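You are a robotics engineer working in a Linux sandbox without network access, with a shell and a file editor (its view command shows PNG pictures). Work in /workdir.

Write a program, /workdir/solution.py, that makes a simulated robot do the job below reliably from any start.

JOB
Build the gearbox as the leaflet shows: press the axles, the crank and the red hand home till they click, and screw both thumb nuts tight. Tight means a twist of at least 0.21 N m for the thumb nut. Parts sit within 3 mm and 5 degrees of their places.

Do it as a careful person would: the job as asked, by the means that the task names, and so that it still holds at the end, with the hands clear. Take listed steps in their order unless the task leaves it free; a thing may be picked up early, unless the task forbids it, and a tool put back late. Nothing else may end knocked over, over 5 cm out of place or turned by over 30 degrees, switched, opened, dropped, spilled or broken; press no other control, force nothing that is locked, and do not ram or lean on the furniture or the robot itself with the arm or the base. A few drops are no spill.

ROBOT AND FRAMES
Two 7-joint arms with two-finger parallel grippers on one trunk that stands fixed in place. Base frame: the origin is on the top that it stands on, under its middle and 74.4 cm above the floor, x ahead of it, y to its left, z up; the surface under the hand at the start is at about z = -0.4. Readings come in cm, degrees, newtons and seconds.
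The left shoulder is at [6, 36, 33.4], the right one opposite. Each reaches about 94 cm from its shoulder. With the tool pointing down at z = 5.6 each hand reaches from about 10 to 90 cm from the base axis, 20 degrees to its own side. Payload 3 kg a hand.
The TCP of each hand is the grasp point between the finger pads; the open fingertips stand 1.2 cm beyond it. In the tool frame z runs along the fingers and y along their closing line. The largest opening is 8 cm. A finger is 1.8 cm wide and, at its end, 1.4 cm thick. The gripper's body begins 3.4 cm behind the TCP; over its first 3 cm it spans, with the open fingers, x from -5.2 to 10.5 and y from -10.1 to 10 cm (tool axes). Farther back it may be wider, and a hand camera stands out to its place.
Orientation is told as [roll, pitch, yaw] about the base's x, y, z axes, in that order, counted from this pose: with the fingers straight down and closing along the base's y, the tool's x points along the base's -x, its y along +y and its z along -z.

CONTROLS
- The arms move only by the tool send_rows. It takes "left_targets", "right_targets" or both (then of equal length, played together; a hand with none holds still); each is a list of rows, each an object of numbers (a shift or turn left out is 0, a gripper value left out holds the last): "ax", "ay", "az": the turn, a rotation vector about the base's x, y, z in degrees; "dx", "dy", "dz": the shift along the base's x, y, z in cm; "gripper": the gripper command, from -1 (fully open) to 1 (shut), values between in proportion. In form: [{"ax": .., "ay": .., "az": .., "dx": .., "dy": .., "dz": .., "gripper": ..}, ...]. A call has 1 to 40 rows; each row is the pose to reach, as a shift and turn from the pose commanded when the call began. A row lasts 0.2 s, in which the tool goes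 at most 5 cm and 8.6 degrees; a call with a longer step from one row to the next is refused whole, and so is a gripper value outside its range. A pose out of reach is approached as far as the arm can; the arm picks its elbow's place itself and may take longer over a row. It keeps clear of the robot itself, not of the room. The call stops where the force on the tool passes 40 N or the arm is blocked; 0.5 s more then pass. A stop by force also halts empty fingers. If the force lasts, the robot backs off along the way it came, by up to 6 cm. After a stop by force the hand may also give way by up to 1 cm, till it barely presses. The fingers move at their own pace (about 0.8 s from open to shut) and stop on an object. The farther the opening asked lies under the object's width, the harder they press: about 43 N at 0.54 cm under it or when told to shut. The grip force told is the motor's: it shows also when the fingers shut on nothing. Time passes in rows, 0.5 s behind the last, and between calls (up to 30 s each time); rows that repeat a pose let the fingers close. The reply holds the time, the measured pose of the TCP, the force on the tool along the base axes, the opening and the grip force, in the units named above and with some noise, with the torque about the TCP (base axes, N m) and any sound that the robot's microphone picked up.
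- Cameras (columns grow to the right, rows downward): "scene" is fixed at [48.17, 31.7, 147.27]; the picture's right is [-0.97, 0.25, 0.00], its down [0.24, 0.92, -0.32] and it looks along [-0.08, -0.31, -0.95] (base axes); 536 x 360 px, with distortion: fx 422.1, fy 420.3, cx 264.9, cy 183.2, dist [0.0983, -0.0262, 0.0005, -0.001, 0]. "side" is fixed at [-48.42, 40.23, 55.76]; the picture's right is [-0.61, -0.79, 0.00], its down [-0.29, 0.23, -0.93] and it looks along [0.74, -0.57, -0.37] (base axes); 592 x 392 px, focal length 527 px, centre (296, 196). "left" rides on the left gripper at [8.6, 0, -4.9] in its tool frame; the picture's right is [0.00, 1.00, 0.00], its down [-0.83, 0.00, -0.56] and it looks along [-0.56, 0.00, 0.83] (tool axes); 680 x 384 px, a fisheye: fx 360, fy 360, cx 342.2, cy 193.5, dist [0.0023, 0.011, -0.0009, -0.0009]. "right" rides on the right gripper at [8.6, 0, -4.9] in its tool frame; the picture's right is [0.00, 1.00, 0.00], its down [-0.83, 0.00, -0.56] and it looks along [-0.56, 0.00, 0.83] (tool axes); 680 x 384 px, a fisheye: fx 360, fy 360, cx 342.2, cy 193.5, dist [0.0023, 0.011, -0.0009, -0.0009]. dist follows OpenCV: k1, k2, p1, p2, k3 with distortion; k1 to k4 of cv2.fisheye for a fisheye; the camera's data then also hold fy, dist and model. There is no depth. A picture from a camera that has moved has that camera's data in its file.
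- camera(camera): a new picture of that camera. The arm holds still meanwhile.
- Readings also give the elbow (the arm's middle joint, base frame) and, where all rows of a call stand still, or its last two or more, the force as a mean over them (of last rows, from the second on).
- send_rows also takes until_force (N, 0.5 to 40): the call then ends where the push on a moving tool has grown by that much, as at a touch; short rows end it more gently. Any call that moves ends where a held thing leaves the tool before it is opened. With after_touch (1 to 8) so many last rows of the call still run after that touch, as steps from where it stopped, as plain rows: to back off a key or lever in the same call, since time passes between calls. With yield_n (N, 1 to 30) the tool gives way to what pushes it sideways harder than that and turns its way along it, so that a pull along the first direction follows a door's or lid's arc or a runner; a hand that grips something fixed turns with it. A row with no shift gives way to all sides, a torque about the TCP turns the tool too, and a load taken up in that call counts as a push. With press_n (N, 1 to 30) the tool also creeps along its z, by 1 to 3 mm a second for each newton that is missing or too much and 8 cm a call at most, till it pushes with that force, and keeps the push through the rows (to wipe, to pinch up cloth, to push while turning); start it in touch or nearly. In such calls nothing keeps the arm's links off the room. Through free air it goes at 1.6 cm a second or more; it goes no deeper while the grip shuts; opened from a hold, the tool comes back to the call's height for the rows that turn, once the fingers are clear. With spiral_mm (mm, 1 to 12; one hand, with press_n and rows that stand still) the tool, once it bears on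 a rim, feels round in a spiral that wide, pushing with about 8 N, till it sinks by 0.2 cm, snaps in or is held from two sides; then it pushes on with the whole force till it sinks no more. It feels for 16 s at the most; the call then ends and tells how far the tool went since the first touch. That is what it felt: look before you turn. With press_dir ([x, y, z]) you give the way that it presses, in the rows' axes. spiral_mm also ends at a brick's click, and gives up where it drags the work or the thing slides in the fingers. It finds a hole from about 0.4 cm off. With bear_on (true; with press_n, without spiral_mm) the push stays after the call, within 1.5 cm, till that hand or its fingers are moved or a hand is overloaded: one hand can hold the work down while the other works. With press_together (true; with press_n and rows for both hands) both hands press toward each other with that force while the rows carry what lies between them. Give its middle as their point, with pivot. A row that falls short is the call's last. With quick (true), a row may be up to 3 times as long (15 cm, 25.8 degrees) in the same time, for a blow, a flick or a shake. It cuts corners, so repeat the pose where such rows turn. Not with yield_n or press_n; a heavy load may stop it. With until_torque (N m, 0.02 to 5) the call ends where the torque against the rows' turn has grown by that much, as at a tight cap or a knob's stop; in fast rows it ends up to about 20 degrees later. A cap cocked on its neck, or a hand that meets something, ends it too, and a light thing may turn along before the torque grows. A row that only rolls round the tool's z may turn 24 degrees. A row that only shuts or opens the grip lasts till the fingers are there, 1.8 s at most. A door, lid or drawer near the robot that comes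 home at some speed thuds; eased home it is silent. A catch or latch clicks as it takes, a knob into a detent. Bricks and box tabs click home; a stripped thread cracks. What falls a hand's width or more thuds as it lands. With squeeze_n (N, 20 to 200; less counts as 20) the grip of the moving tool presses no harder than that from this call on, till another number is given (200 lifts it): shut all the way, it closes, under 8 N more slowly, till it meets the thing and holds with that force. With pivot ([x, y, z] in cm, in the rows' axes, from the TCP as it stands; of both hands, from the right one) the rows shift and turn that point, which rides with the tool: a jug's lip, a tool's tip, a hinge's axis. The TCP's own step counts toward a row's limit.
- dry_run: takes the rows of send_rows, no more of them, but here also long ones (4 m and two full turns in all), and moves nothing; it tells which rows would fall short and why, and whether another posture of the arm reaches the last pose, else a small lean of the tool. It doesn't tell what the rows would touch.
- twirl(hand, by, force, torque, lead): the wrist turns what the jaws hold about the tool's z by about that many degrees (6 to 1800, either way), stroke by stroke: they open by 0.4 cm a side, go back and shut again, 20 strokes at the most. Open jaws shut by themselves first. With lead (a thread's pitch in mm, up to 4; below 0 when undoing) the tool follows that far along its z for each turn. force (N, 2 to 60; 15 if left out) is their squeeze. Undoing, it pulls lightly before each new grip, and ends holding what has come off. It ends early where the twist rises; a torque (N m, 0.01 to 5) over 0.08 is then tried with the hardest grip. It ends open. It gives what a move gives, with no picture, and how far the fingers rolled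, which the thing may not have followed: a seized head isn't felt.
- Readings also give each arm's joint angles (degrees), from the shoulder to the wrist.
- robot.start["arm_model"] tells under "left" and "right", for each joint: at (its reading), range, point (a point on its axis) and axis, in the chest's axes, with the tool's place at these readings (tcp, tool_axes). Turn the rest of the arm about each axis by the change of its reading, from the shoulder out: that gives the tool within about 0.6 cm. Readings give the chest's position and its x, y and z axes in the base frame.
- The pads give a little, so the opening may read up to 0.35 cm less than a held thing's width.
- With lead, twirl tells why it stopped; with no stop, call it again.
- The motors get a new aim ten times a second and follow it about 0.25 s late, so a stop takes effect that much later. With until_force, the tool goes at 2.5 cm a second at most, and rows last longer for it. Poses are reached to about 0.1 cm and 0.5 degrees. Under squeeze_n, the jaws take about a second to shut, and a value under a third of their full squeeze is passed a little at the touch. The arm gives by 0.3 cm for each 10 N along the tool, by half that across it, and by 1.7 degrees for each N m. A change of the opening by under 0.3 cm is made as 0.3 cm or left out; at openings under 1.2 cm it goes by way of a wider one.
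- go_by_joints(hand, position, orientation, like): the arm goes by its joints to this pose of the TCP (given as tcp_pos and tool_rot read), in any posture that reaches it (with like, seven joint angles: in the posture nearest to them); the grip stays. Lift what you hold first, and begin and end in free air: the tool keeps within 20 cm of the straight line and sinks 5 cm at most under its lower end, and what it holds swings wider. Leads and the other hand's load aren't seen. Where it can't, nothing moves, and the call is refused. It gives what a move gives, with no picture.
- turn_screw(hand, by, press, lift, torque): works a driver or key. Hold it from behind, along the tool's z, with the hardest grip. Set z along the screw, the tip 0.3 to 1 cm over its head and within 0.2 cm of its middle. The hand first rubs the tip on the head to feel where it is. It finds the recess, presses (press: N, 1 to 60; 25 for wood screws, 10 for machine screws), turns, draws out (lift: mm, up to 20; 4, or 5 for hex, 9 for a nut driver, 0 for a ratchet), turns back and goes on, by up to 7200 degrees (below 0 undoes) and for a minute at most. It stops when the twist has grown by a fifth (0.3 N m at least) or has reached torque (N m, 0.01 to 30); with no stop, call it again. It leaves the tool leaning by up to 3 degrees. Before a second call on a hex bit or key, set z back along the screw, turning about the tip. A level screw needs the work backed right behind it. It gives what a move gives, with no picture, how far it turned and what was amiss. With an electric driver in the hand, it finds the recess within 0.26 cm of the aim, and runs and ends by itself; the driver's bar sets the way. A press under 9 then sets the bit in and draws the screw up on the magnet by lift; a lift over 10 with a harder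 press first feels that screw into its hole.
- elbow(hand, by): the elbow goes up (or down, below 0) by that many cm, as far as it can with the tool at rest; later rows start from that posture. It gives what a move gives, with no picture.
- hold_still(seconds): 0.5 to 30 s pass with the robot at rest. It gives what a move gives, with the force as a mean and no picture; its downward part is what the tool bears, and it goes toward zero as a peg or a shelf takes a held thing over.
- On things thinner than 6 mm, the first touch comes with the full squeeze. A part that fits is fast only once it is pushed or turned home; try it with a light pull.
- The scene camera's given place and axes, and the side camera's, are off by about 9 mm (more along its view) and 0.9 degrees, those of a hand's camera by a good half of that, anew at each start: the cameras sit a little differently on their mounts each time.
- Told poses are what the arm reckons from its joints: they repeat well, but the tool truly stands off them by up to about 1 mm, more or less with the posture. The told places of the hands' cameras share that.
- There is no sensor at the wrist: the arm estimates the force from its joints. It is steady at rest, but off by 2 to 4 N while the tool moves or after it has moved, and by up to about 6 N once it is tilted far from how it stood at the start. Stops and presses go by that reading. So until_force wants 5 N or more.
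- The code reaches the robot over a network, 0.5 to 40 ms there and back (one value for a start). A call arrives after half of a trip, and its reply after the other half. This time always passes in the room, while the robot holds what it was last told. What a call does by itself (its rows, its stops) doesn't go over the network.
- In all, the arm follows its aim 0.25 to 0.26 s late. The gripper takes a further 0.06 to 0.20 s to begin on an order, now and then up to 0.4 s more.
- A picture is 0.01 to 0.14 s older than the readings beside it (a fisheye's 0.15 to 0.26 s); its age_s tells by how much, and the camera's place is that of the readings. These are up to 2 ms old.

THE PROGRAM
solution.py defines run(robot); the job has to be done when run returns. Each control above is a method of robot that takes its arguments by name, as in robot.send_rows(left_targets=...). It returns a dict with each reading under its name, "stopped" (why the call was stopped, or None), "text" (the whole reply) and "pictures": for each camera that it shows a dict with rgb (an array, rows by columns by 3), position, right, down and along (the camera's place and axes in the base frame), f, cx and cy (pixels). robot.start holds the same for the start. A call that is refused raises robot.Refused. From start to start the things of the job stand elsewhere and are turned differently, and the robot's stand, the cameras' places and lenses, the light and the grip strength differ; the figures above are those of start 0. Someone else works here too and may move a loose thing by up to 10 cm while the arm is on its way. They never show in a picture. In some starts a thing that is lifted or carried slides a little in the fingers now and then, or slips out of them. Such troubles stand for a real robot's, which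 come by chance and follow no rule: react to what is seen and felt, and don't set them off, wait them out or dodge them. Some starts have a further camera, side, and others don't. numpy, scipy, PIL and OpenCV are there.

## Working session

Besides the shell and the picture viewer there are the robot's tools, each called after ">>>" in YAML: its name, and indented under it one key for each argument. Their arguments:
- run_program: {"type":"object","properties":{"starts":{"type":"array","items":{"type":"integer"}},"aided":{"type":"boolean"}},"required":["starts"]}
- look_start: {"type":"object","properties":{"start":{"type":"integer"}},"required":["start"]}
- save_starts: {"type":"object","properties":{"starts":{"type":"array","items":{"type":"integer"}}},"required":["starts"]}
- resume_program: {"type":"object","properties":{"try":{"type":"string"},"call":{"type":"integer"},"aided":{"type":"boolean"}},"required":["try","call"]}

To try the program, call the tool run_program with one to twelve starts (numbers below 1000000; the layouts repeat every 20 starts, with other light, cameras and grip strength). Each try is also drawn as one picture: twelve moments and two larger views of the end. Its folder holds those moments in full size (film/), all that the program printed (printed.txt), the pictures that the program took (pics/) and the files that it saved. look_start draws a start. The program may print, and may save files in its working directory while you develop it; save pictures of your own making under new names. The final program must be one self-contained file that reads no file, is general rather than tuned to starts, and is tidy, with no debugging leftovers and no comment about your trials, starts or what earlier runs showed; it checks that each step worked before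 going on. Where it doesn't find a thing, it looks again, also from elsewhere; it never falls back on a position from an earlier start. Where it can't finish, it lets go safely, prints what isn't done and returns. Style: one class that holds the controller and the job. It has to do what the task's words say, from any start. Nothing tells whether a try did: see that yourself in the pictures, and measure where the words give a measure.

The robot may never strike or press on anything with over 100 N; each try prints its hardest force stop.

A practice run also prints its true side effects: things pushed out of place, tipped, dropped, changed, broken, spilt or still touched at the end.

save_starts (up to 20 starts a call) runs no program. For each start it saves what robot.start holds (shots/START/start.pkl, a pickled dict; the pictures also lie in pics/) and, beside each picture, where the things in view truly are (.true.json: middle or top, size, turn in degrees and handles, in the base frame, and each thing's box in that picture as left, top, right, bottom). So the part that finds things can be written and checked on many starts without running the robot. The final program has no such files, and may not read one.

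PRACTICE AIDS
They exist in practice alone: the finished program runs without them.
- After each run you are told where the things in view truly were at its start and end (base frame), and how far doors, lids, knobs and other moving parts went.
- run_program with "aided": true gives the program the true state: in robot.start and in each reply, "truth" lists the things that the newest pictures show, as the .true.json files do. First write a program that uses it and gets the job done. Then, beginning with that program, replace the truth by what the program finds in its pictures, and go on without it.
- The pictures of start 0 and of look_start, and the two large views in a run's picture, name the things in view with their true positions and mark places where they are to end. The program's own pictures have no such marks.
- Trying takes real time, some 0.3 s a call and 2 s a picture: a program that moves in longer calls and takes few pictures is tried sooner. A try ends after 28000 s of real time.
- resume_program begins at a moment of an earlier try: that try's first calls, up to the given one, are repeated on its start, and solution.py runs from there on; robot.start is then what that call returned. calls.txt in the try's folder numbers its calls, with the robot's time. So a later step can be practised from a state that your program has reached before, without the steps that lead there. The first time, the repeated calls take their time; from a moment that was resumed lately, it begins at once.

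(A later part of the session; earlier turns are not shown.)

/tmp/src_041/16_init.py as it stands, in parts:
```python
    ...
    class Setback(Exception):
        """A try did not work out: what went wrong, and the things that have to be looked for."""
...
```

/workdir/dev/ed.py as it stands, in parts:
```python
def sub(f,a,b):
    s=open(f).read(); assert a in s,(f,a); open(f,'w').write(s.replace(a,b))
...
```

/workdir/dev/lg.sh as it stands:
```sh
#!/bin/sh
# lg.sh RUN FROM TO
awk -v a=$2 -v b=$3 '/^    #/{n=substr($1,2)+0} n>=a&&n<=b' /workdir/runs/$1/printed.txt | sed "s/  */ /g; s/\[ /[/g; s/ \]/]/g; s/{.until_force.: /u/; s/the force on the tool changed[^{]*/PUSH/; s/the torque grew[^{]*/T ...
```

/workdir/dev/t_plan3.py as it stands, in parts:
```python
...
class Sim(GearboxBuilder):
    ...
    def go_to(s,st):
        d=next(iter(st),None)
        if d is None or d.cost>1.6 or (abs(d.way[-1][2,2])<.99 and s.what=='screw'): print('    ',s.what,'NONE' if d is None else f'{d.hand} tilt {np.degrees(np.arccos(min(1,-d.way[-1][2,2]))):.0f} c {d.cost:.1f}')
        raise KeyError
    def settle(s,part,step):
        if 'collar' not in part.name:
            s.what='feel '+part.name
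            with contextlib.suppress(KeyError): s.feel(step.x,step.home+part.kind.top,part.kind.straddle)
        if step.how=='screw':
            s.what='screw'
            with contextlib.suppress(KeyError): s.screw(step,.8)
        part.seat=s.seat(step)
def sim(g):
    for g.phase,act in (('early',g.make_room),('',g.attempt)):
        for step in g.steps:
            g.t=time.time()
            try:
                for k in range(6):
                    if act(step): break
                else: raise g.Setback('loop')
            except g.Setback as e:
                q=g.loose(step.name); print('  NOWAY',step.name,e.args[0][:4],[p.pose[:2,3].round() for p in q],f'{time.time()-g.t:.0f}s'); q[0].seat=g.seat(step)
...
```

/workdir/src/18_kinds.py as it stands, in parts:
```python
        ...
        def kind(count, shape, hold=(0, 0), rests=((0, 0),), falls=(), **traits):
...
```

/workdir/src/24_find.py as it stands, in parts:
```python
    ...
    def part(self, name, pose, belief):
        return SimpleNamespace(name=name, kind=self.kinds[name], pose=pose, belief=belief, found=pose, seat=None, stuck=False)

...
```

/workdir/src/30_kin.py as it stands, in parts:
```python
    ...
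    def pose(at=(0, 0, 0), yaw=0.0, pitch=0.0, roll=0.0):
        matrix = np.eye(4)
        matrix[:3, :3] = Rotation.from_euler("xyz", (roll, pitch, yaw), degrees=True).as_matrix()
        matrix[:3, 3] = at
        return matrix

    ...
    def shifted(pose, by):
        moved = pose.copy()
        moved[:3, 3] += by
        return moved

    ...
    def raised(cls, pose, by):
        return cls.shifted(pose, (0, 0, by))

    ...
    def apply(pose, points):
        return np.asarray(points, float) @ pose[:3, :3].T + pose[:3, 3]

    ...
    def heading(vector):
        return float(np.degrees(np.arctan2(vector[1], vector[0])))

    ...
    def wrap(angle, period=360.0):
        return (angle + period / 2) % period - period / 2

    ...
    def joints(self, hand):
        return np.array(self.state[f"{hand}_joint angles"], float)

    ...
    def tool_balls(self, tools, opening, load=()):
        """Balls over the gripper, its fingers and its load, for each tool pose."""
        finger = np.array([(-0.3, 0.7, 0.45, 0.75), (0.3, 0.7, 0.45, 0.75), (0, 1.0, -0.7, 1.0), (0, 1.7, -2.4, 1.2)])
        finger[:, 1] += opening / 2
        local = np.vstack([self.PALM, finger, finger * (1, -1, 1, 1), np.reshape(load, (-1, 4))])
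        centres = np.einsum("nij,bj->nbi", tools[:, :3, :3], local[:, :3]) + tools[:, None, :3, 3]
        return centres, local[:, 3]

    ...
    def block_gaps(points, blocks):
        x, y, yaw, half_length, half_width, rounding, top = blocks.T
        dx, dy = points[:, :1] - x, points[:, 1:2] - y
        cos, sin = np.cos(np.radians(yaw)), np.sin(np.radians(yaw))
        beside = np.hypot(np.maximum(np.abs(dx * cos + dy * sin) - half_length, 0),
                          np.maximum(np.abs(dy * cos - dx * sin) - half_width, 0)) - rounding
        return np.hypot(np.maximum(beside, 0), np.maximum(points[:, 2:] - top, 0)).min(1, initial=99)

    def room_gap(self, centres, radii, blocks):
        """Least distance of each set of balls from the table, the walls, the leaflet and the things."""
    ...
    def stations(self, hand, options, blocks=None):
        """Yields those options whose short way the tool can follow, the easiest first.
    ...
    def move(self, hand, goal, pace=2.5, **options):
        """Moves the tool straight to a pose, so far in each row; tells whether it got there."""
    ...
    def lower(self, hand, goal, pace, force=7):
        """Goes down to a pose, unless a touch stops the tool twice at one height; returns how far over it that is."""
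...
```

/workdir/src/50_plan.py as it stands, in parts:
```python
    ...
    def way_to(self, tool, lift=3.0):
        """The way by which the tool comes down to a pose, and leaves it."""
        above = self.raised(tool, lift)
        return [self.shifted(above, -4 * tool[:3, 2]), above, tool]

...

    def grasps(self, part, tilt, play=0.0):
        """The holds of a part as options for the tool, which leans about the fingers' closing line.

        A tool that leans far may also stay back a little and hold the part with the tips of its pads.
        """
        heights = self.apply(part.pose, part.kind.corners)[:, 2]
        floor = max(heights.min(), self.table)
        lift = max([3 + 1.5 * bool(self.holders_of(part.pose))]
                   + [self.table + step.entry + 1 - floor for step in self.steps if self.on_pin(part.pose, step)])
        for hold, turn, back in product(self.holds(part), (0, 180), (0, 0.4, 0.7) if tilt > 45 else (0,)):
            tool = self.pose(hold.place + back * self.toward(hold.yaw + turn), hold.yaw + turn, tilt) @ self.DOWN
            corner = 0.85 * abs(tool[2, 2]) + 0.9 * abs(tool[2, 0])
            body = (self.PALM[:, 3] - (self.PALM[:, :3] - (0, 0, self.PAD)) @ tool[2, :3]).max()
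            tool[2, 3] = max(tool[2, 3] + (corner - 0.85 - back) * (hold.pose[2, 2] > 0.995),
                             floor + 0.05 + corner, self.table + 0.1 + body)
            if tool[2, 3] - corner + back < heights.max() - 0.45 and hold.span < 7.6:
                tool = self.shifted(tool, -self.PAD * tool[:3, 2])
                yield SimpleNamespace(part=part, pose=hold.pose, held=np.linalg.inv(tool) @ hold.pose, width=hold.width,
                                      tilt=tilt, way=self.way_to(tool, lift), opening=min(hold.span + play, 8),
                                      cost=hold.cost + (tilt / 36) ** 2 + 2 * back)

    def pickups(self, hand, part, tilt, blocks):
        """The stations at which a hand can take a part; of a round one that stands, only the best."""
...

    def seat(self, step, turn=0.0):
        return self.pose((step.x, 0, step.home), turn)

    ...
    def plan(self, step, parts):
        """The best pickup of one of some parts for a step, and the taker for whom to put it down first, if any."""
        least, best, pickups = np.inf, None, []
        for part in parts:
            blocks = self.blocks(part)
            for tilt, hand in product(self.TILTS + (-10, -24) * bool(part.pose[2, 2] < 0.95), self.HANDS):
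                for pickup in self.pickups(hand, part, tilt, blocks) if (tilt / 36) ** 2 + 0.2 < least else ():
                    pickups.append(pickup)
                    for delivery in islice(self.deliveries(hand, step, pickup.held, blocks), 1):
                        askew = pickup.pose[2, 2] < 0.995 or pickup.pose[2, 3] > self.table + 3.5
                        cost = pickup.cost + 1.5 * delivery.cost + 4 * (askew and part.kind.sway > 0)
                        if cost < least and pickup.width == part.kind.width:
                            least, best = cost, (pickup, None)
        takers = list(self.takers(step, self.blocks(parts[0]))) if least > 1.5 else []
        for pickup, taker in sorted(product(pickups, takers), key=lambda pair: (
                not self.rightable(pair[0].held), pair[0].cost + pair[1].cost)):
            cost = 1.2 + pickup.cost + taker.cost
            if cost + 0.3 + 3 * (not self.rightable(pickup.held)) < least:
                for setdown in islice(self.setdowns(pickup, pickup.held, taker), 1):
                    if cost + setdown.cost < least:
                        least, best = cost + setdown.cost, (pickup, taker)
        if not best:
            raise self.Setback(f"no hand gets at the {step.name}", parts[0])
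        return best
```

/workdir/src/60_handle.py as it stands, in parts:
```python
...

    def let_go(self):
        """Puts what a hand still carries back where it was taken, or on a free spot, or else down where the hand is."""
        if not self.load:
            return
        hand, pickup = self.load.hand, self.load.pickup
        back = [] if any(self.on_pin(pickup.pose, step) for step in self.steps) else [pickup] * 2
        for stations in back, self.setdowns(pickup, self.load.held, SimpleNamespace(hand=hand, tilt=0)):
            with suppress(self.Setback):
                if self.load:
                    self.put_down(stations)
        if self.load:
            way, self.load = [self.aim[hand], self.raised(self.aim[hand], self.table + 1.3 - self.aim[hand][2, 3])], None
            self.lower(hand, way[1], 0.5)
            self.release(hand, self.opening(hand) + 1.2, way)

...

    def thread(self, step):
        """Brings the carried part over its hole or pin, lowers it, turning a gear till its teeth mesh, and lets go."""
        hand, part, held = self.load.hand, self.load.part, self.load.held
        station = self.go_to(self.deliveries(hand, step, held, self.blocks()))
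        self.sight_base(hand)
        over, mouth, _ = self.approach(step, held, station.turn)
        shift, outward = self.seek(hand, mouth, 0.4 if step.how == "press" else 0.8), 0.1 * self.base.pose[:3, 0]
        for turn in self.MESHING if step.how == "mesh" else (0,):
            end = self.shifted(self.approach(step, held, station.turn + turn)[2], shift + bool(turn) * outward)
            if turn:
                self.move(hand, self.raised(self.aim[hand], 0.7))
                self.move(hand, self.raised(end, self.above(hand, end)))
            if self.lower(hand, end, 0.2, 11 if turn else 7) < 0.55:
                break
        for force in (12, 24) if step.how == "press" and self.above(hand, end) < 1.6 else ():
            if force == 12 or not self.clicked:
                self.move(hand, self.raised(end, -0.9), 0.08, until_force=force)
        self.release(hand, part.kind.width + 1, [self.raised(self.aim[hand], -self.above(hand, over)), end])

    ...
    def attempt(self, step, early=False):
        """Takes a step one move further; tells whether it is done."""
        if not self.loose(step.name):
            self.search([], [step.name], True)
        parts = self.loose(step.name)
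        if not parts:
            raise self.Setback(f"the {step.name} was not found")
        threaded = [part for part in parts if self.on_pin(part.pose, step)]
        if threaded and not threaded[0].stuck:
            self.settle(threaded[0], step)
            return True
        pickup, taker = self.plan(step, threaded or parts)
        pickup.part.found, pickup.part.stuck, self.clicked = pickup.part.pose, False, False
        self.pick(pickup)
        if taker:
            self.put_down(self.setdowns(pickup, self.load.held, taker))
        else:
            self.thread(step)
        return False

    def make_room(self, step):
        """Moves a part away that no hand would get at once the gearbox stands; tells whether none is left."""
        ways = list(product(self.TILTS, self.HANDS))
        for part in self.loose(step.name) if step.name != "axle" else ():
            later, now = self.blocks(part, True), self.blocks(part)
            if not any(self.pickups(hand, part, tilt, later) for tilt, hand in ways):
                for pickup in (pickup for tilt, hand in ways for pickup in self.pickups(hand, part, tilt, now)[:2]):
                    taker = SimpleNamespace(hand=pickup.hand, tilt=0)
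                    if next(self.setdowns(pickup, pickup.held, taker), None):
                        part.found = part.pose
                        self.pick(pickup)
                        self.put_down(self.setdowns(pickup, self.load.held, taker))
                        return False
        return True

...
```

View /workdir/v/a.png

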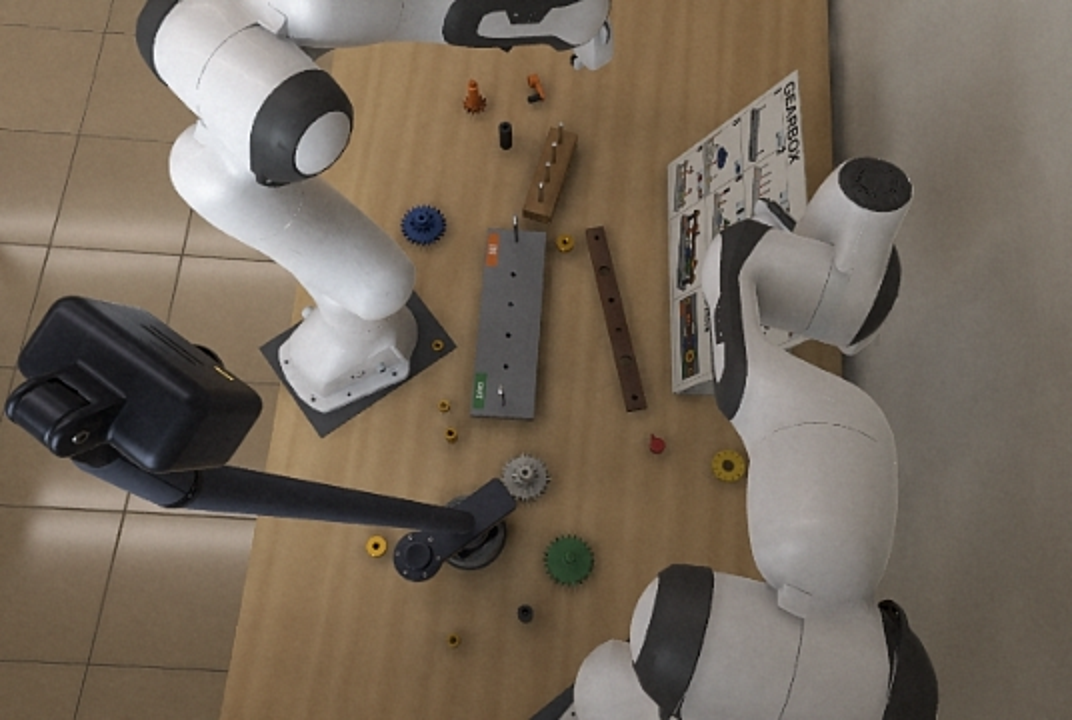

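```bash
cd /workdir && python3 - <<'E'
import sys; sys.path.insert(0,'dev')
from ed import *
F='src/50_plan.py'
sub(F,'''            corner = 0.85 * abs(tool[2, 2]) + 0.9 * abs(tool[2, 0])
            body = (self.PALM[:, 3] - (self.PALM[:, :3] - (0, 0, self.PAD)) @ tool[2, :3]).max()
''','''            corner, body = self.hang(tool)
''')
sub(F,'''    def grasps(self''','''    def hang(self, tool):
        """How far the fingers' corners and the gripper's body reach down from the middle of the pads."""
        return (0.85 * abs(tool[2, 2]) + 0.9 * abs(tool[2, 0]),
                (self.PALM[:, 3] - (self.PALM[:, :3] - (0, 0, self.PAD)) @ tool[2, :3]).max())

    def grasps(self''')
sub(F,'''    def seat(self''','''    def in_reach(self, part, blocks):
        return any(self.pickups(hand, part, tilt, blocks) for tilt, hand in product(self.TILTS, self.HANDS))

    def pushes(self, part):
        """Yields options for the tool to push a part into reach with one fingertip."""
        corners, others, everything = self.apply(part.pose, part.kind.corners), self.blocks(part), self.blocks()
        floor, middle = max(corners[:, 2].min(), self.table), self.middle(part)
        for line in map(self.toward, range(0, 360, 20)):
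            gaps = [self.block_gaps(np.vstack([corners, middle]) + far * line, others[others[:, -1] > floor]).min()
                    for far in range(13)]
            ends = (far for far in (3, 6, 9, 12) if min(gaps[1:far + 1]) > min(gaps[0], 0.3)
                    and self.in_reach(self.part(part.name, self.shifted(part.pose, (far - 1) * line), 1), others))
            behind = ((corners - middle) @ line).min() - 1.5
            for far, yaw, tilt, side in product(islice(ends, 1), range(0, 360, 15), self.TILTS, (0, 1, -1)):
                tool = self.pose(middle * (1, 1, 0), yaw, tilt) @ self.DOWN @ self.pose((0, 4.7 * side, -0.7))
                corner, body = self.hang(tool)
                tool[2, 3] = max(floor + 0.15 + corner, self.table + 0.1 + body) - self.PAD * tool[2, 2]
                way = self.way_to(self.shifted(tool, behind * line))
                if (self.table + 0.4 + body - corner < middle[2] + 0.2
                        and self.room_gap(*self.tool_balls(np.array(way), 8 * abs(side)), everything).min() > 0.2):
                    way += [self.shifted(way[-1], gone * line) for gone in np.linspace(0, far + 0.6, 4)[1:]]
                    yield SimpleNamespace(way=way, opening=8 * abs(side), shift=far * line,
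                                          cost=far / 6 + abs(self.wrap(yaw - self.heading(line), 90)) / 30)

    def seat(self''')
sub(F,'''        if not best:
            raise self.Setback(f"no hand gets at the {step.name}", parts[0])
        return best''','''        return best''')
sub(F,'''least, best, pickups = np.inf, None, []''','''least, best, pickups = np.inf, (None, None), []''')
F='src/60_handle.py'
sub(F,'''        pickup.part.found, pickup''','''        if not pickup:
            self.push(parts[0])
            raise self.Setback(f"no hand got at the {step.name}", parts[0])
        pickup.part.found, pickup''')
sub(F,'''    def let_go(self''','''    def push(self, part):
        """Pushes a part that no hand can take to where one can, if there is a way."""
        options, blocks = list(self.pushes(part)), self.blocks(part)
        with suppress(self.Setback):
            station = self.go_to(merge(*(self.stations(hand, options, blocks) for hand in self.HANDS),
                                       key=lambda station: station.cost))
            hand, way = station.hand, station.way
            if self.move(hand, way[1]) and self.lower(hand, way[2], 0.4) < 0.3:
                self.move(hand, way[-1], 0.4, until_force=15)
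                part.pose = self.shifted(part.pose, station.shift)
            self.barred[hand].append(station.joints)
            self.move(hand, self.raised(self.aim[hand], 3))

    def let_go(self''')
sub(F,'''        ways = list(product(self.TILTS, self.HANDS))
''','')
sub(F,'''            later, now = self.blocks(part, True), self.blocks(part)
            if not any(self.pickups(hand, part, tilt, later) for tilt, hand in ways):
''','''            ways, now = product(self.TILTS, self.HANDS), self.blocks(part)
            if not self.in_reach(part, self.blocks(part, True)):
''')
sub('dev/t_plan3.py','''    def thread(s''','''    def push(s,part):
        t=time.time(); o=list(s.pushes(part)); d=next(merge(*(s.stations(h,o,s.blocks(part)) for h in s.HANDS),key=lambda q:q.cost),None)
        print('  push',part.name,part.pose[:2,3].round(),len(o),d and (d.hand,d.shift.round(),round(d.cost,1),d.opening,d.joints.round()),f'{time.time()-t:.0f}s')
        if d: part.pose=s.shifted(part.pose,d.shift); raise KeyError
    def thread(s''')
sub('dev/t_plan3.py','''                    if act(step): break''','''                    with contextlib.suppress(KeyError):
                        if act(step): break''')
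E
./mk.sh; cd dev; OMP_NUM_THREADS=1 timeout 560 python3 t_plan3.py 31; cat /tmp/t6.py
```

```text
31 base [25. 24.] -130 time 233
  relay early tall collar right [ 6. 14.] tilt 20 w 1.8 c 2.2 -> [24.  4.] up 1.0 c 0.3 3s
   axle left [49. 44.] tilt 41 c 1.4 d 0.1 2s
  push short collar [ 8. 19.] 2826 ('left', array([-3., -1.,  0.]), np.float64(4.9), 8, array([ -39.,   76.,   81.,  172.,  -78.,   82., -111.])) 44s
   short collar right [ 5. 18.] tilt 20 c 3.2 d 0.9 53s
  push short collar [13. 28.] 1265 None 115s
  NOWAY short collar no h [array([13., 28.])] 118s
   medium collar left [-11. -11.] tilt 41 c 2.8 d 0.2 3s
   blue gear left [24. 48.] tilt 41 c 1.4 d 0.1 2s
   sleeve left [ -0. -14.] tilt 32 c 2.8 d 1.3 3s
     screw left tilt 20 c 1.5
   nut right [-12.   7.] tilt 32 c 2.9 d 0.9 3s
  relay  crank left [57. 60.] tilt -10 w 5.1 c 0.3 -> [56. 60.] up 1.0 c 0.7 2s
import sys; sys.path.insert(0,'/workdir/dev')
from t_sup import *
import t_plan3 as T
g,log=begin('039_start41'); l=[l for l in log if l['n']>800][0]; restore(g,l); g.state=dict(g.state)
for h in g.HANDS: g.state[h+'_joint angles']=g.rest_posture(h)
g.parts=[p for p in g.parts if p.name!='axle' or p.seat is not None or p.pose[1,3]>45]; g.__class__=T.Sim; g.phase=''; g.t=time.time()
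print([p.pose[:3,3] for p in g.loose('axle')])
try:
    for k in range(4):
        if g.attempt(g.steps[2]): break
except g.Setback as e: print(e.args[0])
p=g.loose('axle')[0]; B=g.blocks(p); print(p.pose.round(2)[:3], g.apply(p.pose,p.kind.corners)[:,2].max(), g.table)
```

```bash
cd /workdir/dev; sed -i 's/^        if g.attempt(g.steps\[2\]): break/        with suppress(KeyError):\n            if g.attempt(g.steps[2]): break/' /tmp/t6.py; (OMP_NUM_THREADS=1 timeout 560 python3 /tmp/t6.py 2>&1 | head -8) ; cd ..; sh dev/lg.sh 041_start12 110 125 | grep -v go_b; for r in 2 21; do grep -A3 "REFUSED" runs/041_start$r/printed.txt | grep -o "REFUSED.*" | sort | uniq -c; done
```

```text
[array([21.806, 50.261,  0.347])]
  push axle [22. 50.] 979 ('left', array([-1.,  3.,  0.]), np.float64(1.9), 8, array([-102.,    8.,   38.,  165.,    6.,   58.,    8.])) 36s
  relay  axle left [21. 53.] tilt 41 w 0.8 c 2.5 -> [26.  6.] up 0.2 c 3.2 42s
Traceback (most recent call last):
  File "/tmp/t6.py", line 13, in <module>
    p=g.loose('axle')[0]; B=g.blocks(p); print(p.pose.round(2)[:3], g.apply(p.pose,p.kind.corners)[:,2].max(), g.table)
      ~~~~~~~~~~~~~~~^^^
IndexError: list index out of range
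Setback: the arm did not get there.
 pick short collar left [21.41 24.25 -0.85] tilt 20 w 1.8 cost 2.88 [-78. 40. 88. 172. -60. 53. 46.]
 #111 l [28.23 25.38 6.29] [8.7 19.4 -1.6] F [1. -2.6 0.7] Tz 0.01 op 3.64 0.1 
 #112 l [22.77 23.57 7.46] [0.1 19.8 -28.4] F [-0.7 -1.2 1.2] Tz -0.18 op 3.64 0.0 
 #114 look ([21.3, 24.3, -0.4], 175.0, 0, [-0.9, 0.1])
 agree pick 0.88
 #115 l [21.55 24.28 3.75] [0.1 20. -28.4] F [-0.4 -0.5 2.3] Tz 0.23 op 3.64 0.1 
 #116 l u10} [21.49 24.26 0.75] [0.1 20. -28.4] F [0.1 -2.3 3.1] Tz 0.16 op 3.64 0.1 
 #117 l {squeeze_n: 200} [21.47 24.25 0.69] [0.1 20. -28.4] F [0.7 -1.9 2.6] Tz 0.12 op 1.71 25.0 
 #118 l [21.44 24.26 3.78] [0.1 20. -28.4] F [-0.7 -1.3 0.2] Tz -0.04 op 1.71 24.7 
 #119 l [22.75 23.59 7.5] [0.1 20. -28.4] F [0.3 -1.6 1.7] Tz -0.16 op 1.71 24.8 
 picked: op 1.71 held [-0.42 -0. 1.49]
 #122 l [34.01 -0.07 3.83] [0.2 19.8 -58.1] F [-0.7 -0.5 1.7] Tz 0.07 op 1.71 25.2 
 #123 l u7} [34.05 -0.06 0.81] [0.2 19.9 -58.1] F [0. -1.4 0.2] Tz 0.22 op 1.69 24.7 
 #124 l [34.05 -0.06 0.8] [0.2 19.9 -58.1] F [-0.2 -1.5 0.3] Tz 0.22 op 3.01 0.1 
 #125 l [34.06 -0.05 3.81] [0.2 19.8 -58.1] F [0.5 -0.9 0.9] Tz 0.03 op 3.01 0.1 
     11 REFUSED go_by_joints it found no way there; nothing moved
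     24 REFUSED go_by_joints it found no way there; nothing moved
```

```bash
cd /workdir && ls && cat dev/fresh.py && wc -l src/*.py && ls runs | tail -20 && cat mk.sh && ls dev && cat dev/resume.txt 2>/dev/null
```

```text
data
dev
mk.sh
pics
runs
shots
solution.py
src
start0
v
self.rng=np.random.default_rng(int(abs(self.table)*1e6)); self.drop=.3
    61 src/10_head.py
    36 src/15_things.py
    38 src/16_init.py
    53 src/18_kinds.py
    84 src/20_see.py
   116 src/22_fit.py
   208 src/24_find.py
   411 src/30_kin.py
   203 src/40_survey.py
   195 src/50_plan.py
   334 src/60_handle.py
  1739 total
039_start16
039_start18
039_start21
039_start23
039_start24
039_start25
039_start35
039_start36
039_start41
040_start3
041_start12
041_start13
041_start15
041_start16
041_start18
041_start2
041_start21
041_start41
041_start5
041_start6
#!/bin/sh
cd /workdir; cat src/*.py > solution.py; [ "$1" = final ] || cat dev/tail.py >> solution.py; python3 -c "exec(open('/workdir/solution.py').read())"
aid.py
base.py
collect.py
ed.py
fresh.py
fresh_drop.py
fresh_dry.py
geo.py
kin.py
lg.sh
mont.py
nuts.py
nuts2.py
off.py
patch.py
replay.py
resume.txt
seq.py
sum.sh
t_collar.py
t_drop.py
t_drop2.py
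t_dry.py
t_dry2.py
t_find.py
t_hand.py
t_id.py
t_iou.py
t_loc.py
t_plan.py
t_plan2.py
t_plan3.py
t_slide.py
t_sup.py
tail.py
why.py
030_start25 405
```

```bash
cd /workdir && cat src/10_head.py src/15_things.py src/16_init.py src/18_kinds.py
```

```text
"""Builds the gearbox of the leaflet with two arms and their hand cameras.

Lengths are in cm, angles in degrees and forces in N. Places are in the robot's base frame,
and a pose is a 4 x 4 matrix.
"""
import re
from contextlib import suppress
from heapq import merge
from itertools import islice, product
from types import SimpleNamespace

import cv2
import numpy as np
from scipy.sparse.csgraph import dijkstra
from scipy.spatial import ConvexHull
from scipy.spatial.transform import Rotation


class GearboxBuilder:
    """The controller (kinematics, collision checks, moves, vision) and the assembly job."""

    # ------------------------------------------------------------------ the robot
    HANDS = ("left", "right")
    SIDE = {"left": 1, "right": -1}
    DOWN = np.diag([-1.0, 1.0, -1.0, 1.0])
    # Modified Denavit-Hartenberg rows: length, sine of the twist, offset.
    LINKS = ((0, 0, 0), (0, -1, 0), (0, 1, 31.6), (8.25, 1, 0), (-8.25, -1, 38.4), (0, 1, 0), (8.8, 1, 0))
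    TOOL_LENGTH = 20.7
    JOINT_SIGN = {"left": np.array([-1, 1, -1, -1, -1, -1, -1]), "right": np.array([1, 1, 1, -1, 1, -1, 1])}
    JOINT_ZERO = np.array([0, 0, 0, 0, 0, 180, 0])
    # Balls that cover an arm: link, centre in the link's frame, radius.
    ARM = np.array([
        (0, -1, 0, -28.4, 8), (0, -7, 0, -29, 9),
        (1, 0, -7.5, 0, 6), (1, 0, -3, -6, 5.5), (1, 0, 0, -12, 6), (1, 0, 0, -18, 7.5),
        (2, 0, 0, 0, 6), (2, 0, 0, 7.5, 6), (2, 0, -7, 3, 6), (2, 0, -12, 0, 6), (2, 0, -17, 0, 6),
        (3, 0, 0, -10, 6), (3, 0, 0, -6, 5), (3, 8, 6, 0, 5.5), (3, 8, 0, 0, 5.5),
        (4, -8, 9.5, 0, 6), (4, 0, 0, 6, 5.5), (4, -8, 6, 0, 5.5), (4, -8.25, 16.4, 0, 6),
        (5, 0, 7.5, 0, 5.5), (5, 0, 4, -17, 4), (6, 0, 0, 0, 5), (6, 8.8, -1, 0, 4.8), (6, 8.8, 3.5, 0, 5.2),
        (7, 0, 0, 7, 4.8)])
    # Balls that cover the gripper's body and its camera, in the tool frame.
    PALM = np.array(
        [(0, y, -5.7, 2.3) for y in range(-8, 9, 2)] + [(0, y, -9.5, 3.0) for y in (-7.4, -3.7, 0, 3.7, 7.4)]
        + [(x, y, -4.4, 1.0) for x in (-1, 1) for y in (-9.2, 9.2)]
        + [(0, -6.5, -13, 2.8), (0, 6.5, -13, 2.8), (9.0, 0, -7.0, 2.0), (5.5, 0, -7.5, 1.5), (-3.5, 0, -7.2, 2.2)]
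        + [(x, y, z, 0.7) for x, z in ((8.75, -5.05), (-4.7, -5.05)) for y in (-1.2, 1.2)])
    # The robot keeps its grippers out of a drum round each arm's foot: its radius, its bottom and its top.
    DRUM = (10.42, 3.0, 14.5)
    MAST = np.array(
        [(0, 0, 1, 6.2), (0, 0, 5, 6.0)] + [(x, y, 11.2, 2.2) for x in (3.5, 6.8) for y in (-1.5, 1.5)]
        + [(-4.5, 0, 11.5, 3.5), (-9.5, 0, 12, 4.5)] + [(-0.21 * z, 0, 12 + z, 3.0) for z in range(0, 90, 4)])
    # Corners of a generous hull round one finger, from its pad outward.
    FINGER = np.array([(x, y, z) for x in (-1.4, 1.4) for y, z in ((-0.2, 1.6), (1.9, 1.6), (-0.2, -3.4), (3.6, -3.4))])
    # The corner of each open finger that faces the camera, and the middle of the pads along the tool.
    TIPS = {"neutral": [np.array([(0.87, 4.05 * side, 0.93), (0.87, 5.45 * side, 0.93), (0.87, 5.45 * side, -0.55)])
                        for side in (1, -1)]}
    CAMERA = (8.6, 0, -4.9)
    PAD = 0.35
    GIVE = 0.03
    MOST_STRAIN = 4.0
    # Leans of the tool about the fingers' closing line; at those over zero the camera is on the upper side.
    TILTS = (0, 20, -20, 32, -32, 41, -41, 50, 56)

    # ------------------------------------------------------------------ the things
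    # A colour is where all its rows are positive. A row weighs log(R/G), log(G/B) and log brightness,
    # each taken relative to the table's wood, and adds a constant.
    COLOURS = {
        "any": ((0, 0, 0, 1),),
        "wood": ((1, 0, 0, .06), (-1, 0, 0, .06), (0, 1, 0, .1), (0, -1, 0, .1)),
        "beech": ((1, .2, 0, -.052), (-1, 0, 0, .2), (-1, .6, 0, .075), (0, -1, -.15, .27)),
        "grey": ((-.5, -.85, 0, -.17), (0, 1, 0, .55), (1, -.6, 0, .2), (-1, .6, 0, .09), (0, 0, .3, .3)),
        "neutral": ((-.5, -.85, 0, -.1), (0, 1, 0, .55)),
        "steel": ((-.5, -.85, 0, -.14), (0, 1, 0, .55)),
        "blue": ((0, -1, 0, -.5),),
        "green": ((-1, .6, 0, -.3),),
        "orange": ((1, -.17, 0, -.22), (-.4, 1, 0, .2), (.6, .5, .1, -.15)),
        "red": ((1, -.6, 0, -.48), (.4, -1, 0, -.2)),
        "brass": ((0, 1, .15, -.27), (-1, .17, 0, .2), (1, 0, 0, .2)),
        "brown": ((1, -.6, 0, -.085), (-1, .6, 0, .35), (0, 0, -.3, -.04), (-1, 0, 0, .36)),
        "black": ((0, -.3, -.3, -.35), (1, -.6, 0, .2), (-1, .6, 0, .12), (0, 1, 0, .6), (0, -1, 0, .3))}
    COLOURS["white"] = COLOURS["grey"]
    FOOT_PLATE = 0.2
    PLATE = 2.0
    HOLES = (-8.175, -2.725, 2.725, 8.175)
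    STUDS = (-14.48, 14.48)
    STUD_TOP = 10.8
    SLOTS = (-6, -2, 2, 6)
    # The studs' pitch, and the twist in N m that a nut has to resist: 0.21 and a margin for the reading.
    PITCH, TIGHT = 0.125, 0.3
    # Where a hole is felt for, in turn: along the fingers' pads, where a part may be off most, and across them.
    PECKS = ((0, 0), (0.2, 0), (-0.2, 0), (0, 0.18), (0, -0.18), (0.4, 0), (-0.4, 0),
             (0.25, 0.2), (-0.25, -0.2), (0.25, -0.2), (-0.25, 0.2), (0.6, 0), (-0.6, 0))
    # Turns at which a wheel is tried, ever finer, over the pitch of its 24 teeth.
    MESHING = (0, 7.5, -3.75, 3.75, -5.6, -1.9, 1.9, 5.6)
    # The map of the table has cells of 1 cm and reaches this far each way from the robot.
    MAP = 130
    # The leaflet leans back from its lower edge by at least this slope, and is no higher than this.
    LEAN, LEAFLET_TOP = 0.4, 28.5
    # The leaflet's steps: the part, its place along the base, the height of its foot over the table
    # where it meets its hole or pin and where it is home, and how it goes on.
    STEPS = (
        [("axle", x, 2.0, 0.8, "press") for x in HOLES]
        + [(f"{size} collar", x, 8.1, 2.0, "slide") for size, x in zip(("short", "short", "medium", "tall"), HOLES)]
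        + [("pinion", HOLES[0], 8.1, 3.0, "slide"), ("white gear", HOLES[1], 8.1, 3.0, "mesh"),
           ("blue gear", HOLES[2], 8.1, 4.1, "mesh"), ("green gear", HOLES[3], 8.1, 5.2, "mesh")]
        + [("sleeve", x, 10.8, 2.0, "slide") for x in STUDS]
        + [("bridge", 0.0, 10.8, 7.35, "slide"), ("ring", HOLES[3], 10.5, 8.35, "slide")]
        + [("nut", x, 10.8, 8.35, "screw") for x in STUDS]
        + [("crank", HOLES[0], 9.9, 8.87, "press"), ("red hand", HOLES[3], 10.5, 9.52, "press")])

    class Setback(Exception):
        """A try did not work out: what went wrong, and the things that have to be looked for."""

    def __init__(self, robot):
        self.robot, self.state = robot, robot.start
        self.random = np.random.default_rng(0)
        model = robot.start["arm_model"]
        self.shoulder = {hand: np.add(robot.start["chest position"], model[hand]["point"][0]) for hand in self.HANDS}
        self.limits = {hand: np.array(model[hand]["range"]) for hand in self.HANDS}
        self.seating = {hand: np.eye(4) for hand in self.HANDS}
        self.aim = {hand: self.tool(hand) for hand in self.HANDS}
        self.barred = {hand: [] for hand in self.HANDS}
        self.tints = {hand: [] for hand in self.HANDS}
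        self.kinds = self.catalogue()
        self.parts, self.base, self.load = [], None, None
        self.clicked = self.base_confirmed = False
        self.steps = [SimpleNamespace(name=name, x=x, entry=entry, home=home, how=how)
                      for name, x, entry, home, how in self.STEPS]
        self.table = -0.5
        self.wood = np.zeros((2 * self.MAP, 2 * self.MAP), np.uint8)
        self.margin = np.full(self.wood.shape, -99.0)
        self.free = np.array([(self.shoulder[hand] + 14 * self.toward(angle) - (back, 0, 0))[:2]
                              for hand in self.HANDS for angle in range(0, 360, 45) for back in (0, 20)])
        self.walls = self.backward = None
        for hand in self.HANDS:
            self.widen_room(self.robot_balls(hand, self.joints(hand))[:, :2])

    # ================================================================== the kit
    def catalogue(self):
        """Every kind of thing: its coloured solids (z is its axis, 0 its foot) and the ways it can lie."""
        cylinder, box = self.cylinder, self.box

        def kind(count, shape, hold=(0, 0), rests=((0, 0),), falls=(), **traits):
            corners = np.vstack([np.vstack(solids) for solids in shape.values()])
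            colour, solids = next(iter(shape.items()))
            cue = np.vstack(solids)

            def resting(pitch, roll=0):
                pose = self.pose(pitch=pitch, roll=roll)
                return self.raised(pose, -self.apply(pose, corners)[:, 2].min() * bool(pitch or roll))

            return SimpleNamespace(**{**dict(
                count=count, shape=shape, grip=hold[0], width=hold[1], corners=corners, colour=colour,
                height=corners[:, 2].max(), top=corners[np.hypot(*corners.T[:2]) < 2.5, 2].max(initial=0), length=np.ptp(cue, axis=0).max(),
                rests=[resting(*angles) for angles in rests], falls=[resting(*np.atleast_1d(angles)) for angles in falls],
                middle=(solids[0].mean(0) + (cue.min(0) + cue.max(0)) / 2) / 2,
                area=ConvexHull(cue, qhull_options="QJ").area / 4,
                turns=1, shifts=(0,), skews=range(-75, 91, 15), mirror=0.0, ends=1, sway=35, straddle=0.0), **traits})

        def turned(colour, *steps):
            return {colour: [cylinder(radius, 0, top) for radius, top in steps]}

        label = box((9.5, 15.5), (-4.7, -2.9), (self.PLATE + 0.04,))
        pointer = np.array([(x, y, z) for x, y in ((0.9, 0.4), (0.9, -0.4), (2.35, 0)) for z in (0, 0.45)])
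        bearings = [cylinder(0.97 if 5 < abs(x) < 10 else 0.46, 1, 1, x) for x in self.HOLES + self.STUDS]
        return {
            "base": kind(1, {"green": [label], "orange": [label * (-1, 1, 1)],
                             "grey": [box((-16.5, 16.5), (-5, 5), (self.PLATE,))],
                             "any": [cylinder(0.43, self.PLATE, self.PLATE, x) for x in self.HOLES]}, turns=2),
            "holder": kind(1, {"beech": [box((-8.5, 8.5), (-2.5, 2.5), (0, 3))]}, turns=2),
            "axle": kind(4, turned("steel", (0.39, 7.45)), (5.8, 0.8), rests=(), falls=(90,), mirror=7.45, ends=2, sway=-1),
            "short collar": kind(2, turned("brass", (0.9, 1.0)), (1.0, 1.8), falls=(90,), ends=2),
            "medium collar": kind(1, turned("brass", (0.9, 2.1)), (1.5, 1.8), falls=(90,), ends=2, sway=24),
            "tall collar": kind(1, turned("brass", (0.9, 3.2)), (2.5, 1.8), falls=(90,), ends=2, sway=16),
            "pinion": kind(1, turned("orange", (1.85, 1), (0.9, 5.6), (0.5, 6.85)), (4.6, 1.8), falls=(103,), sway=24),
            "white gear": kind(1, turned("white", (3.55, 1), (1.05, 4.3)), (3.4, 2.1), falls=(130,), straddle=1.3),
            "blue gear": kind(1, turned("blue", (3.55, 1), (1.05, 3.2)), (3.1, 2.1), falls=(141,), straddle=1.3),
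            "green gear": kind(1, turned("green", (3.55, 1), (0.9, 4.05), (0.5, 5.3)), (3.1, 1.8), falls=(127,)),
            "sleeve": kind(2, turned("black", (1.1, 5.35)), (4.7, 2.2), falls=(90,), ends=2, sway=12, straddle=1.3),
            "bridge": kind(1, {"brown": [box((-16.45, 16.45), (-1.58, 1.58), (0, 1))], "any": bearings}, (1.0, 3.2),
                           turns=2, shifts=(0, 3, -3, 6, -6), skews=(0,)),
            "ring": kind(1, turned("brass", (2.5, 0.9)), (1.0, 5.0), straddle=2.6),
            "nut": kind(2, {"brass": [cylinder(1.48, 0.5, 1.6), cylinder(0.7, 0, 0.6)]}, (1.2, 3.0),
                        falls=(90, 180), sway=20, straddle=1.3),
            "crank": kind(1, {"orange": [cylinder(1.1, 0, 1.6), box((0, 3.92), (-0.65, 0.65), (0, 0.6))],
                              "black": [cylinder(0.57, 0.6, 2.8, 3.33)]}, (1.6, 2.2), ((6.5, 90), (6.5, -90), (0, 0)),
                          turns=8, skews=range(-45, 46, 15)),
            "red hand": kind(1, {"red": [cylinder(1.1, 0, 1.6), pointer]}, (1.45, 2.2),
                             falls=((28, 90), (28, -90), (0, 180)), turns=12)}
```

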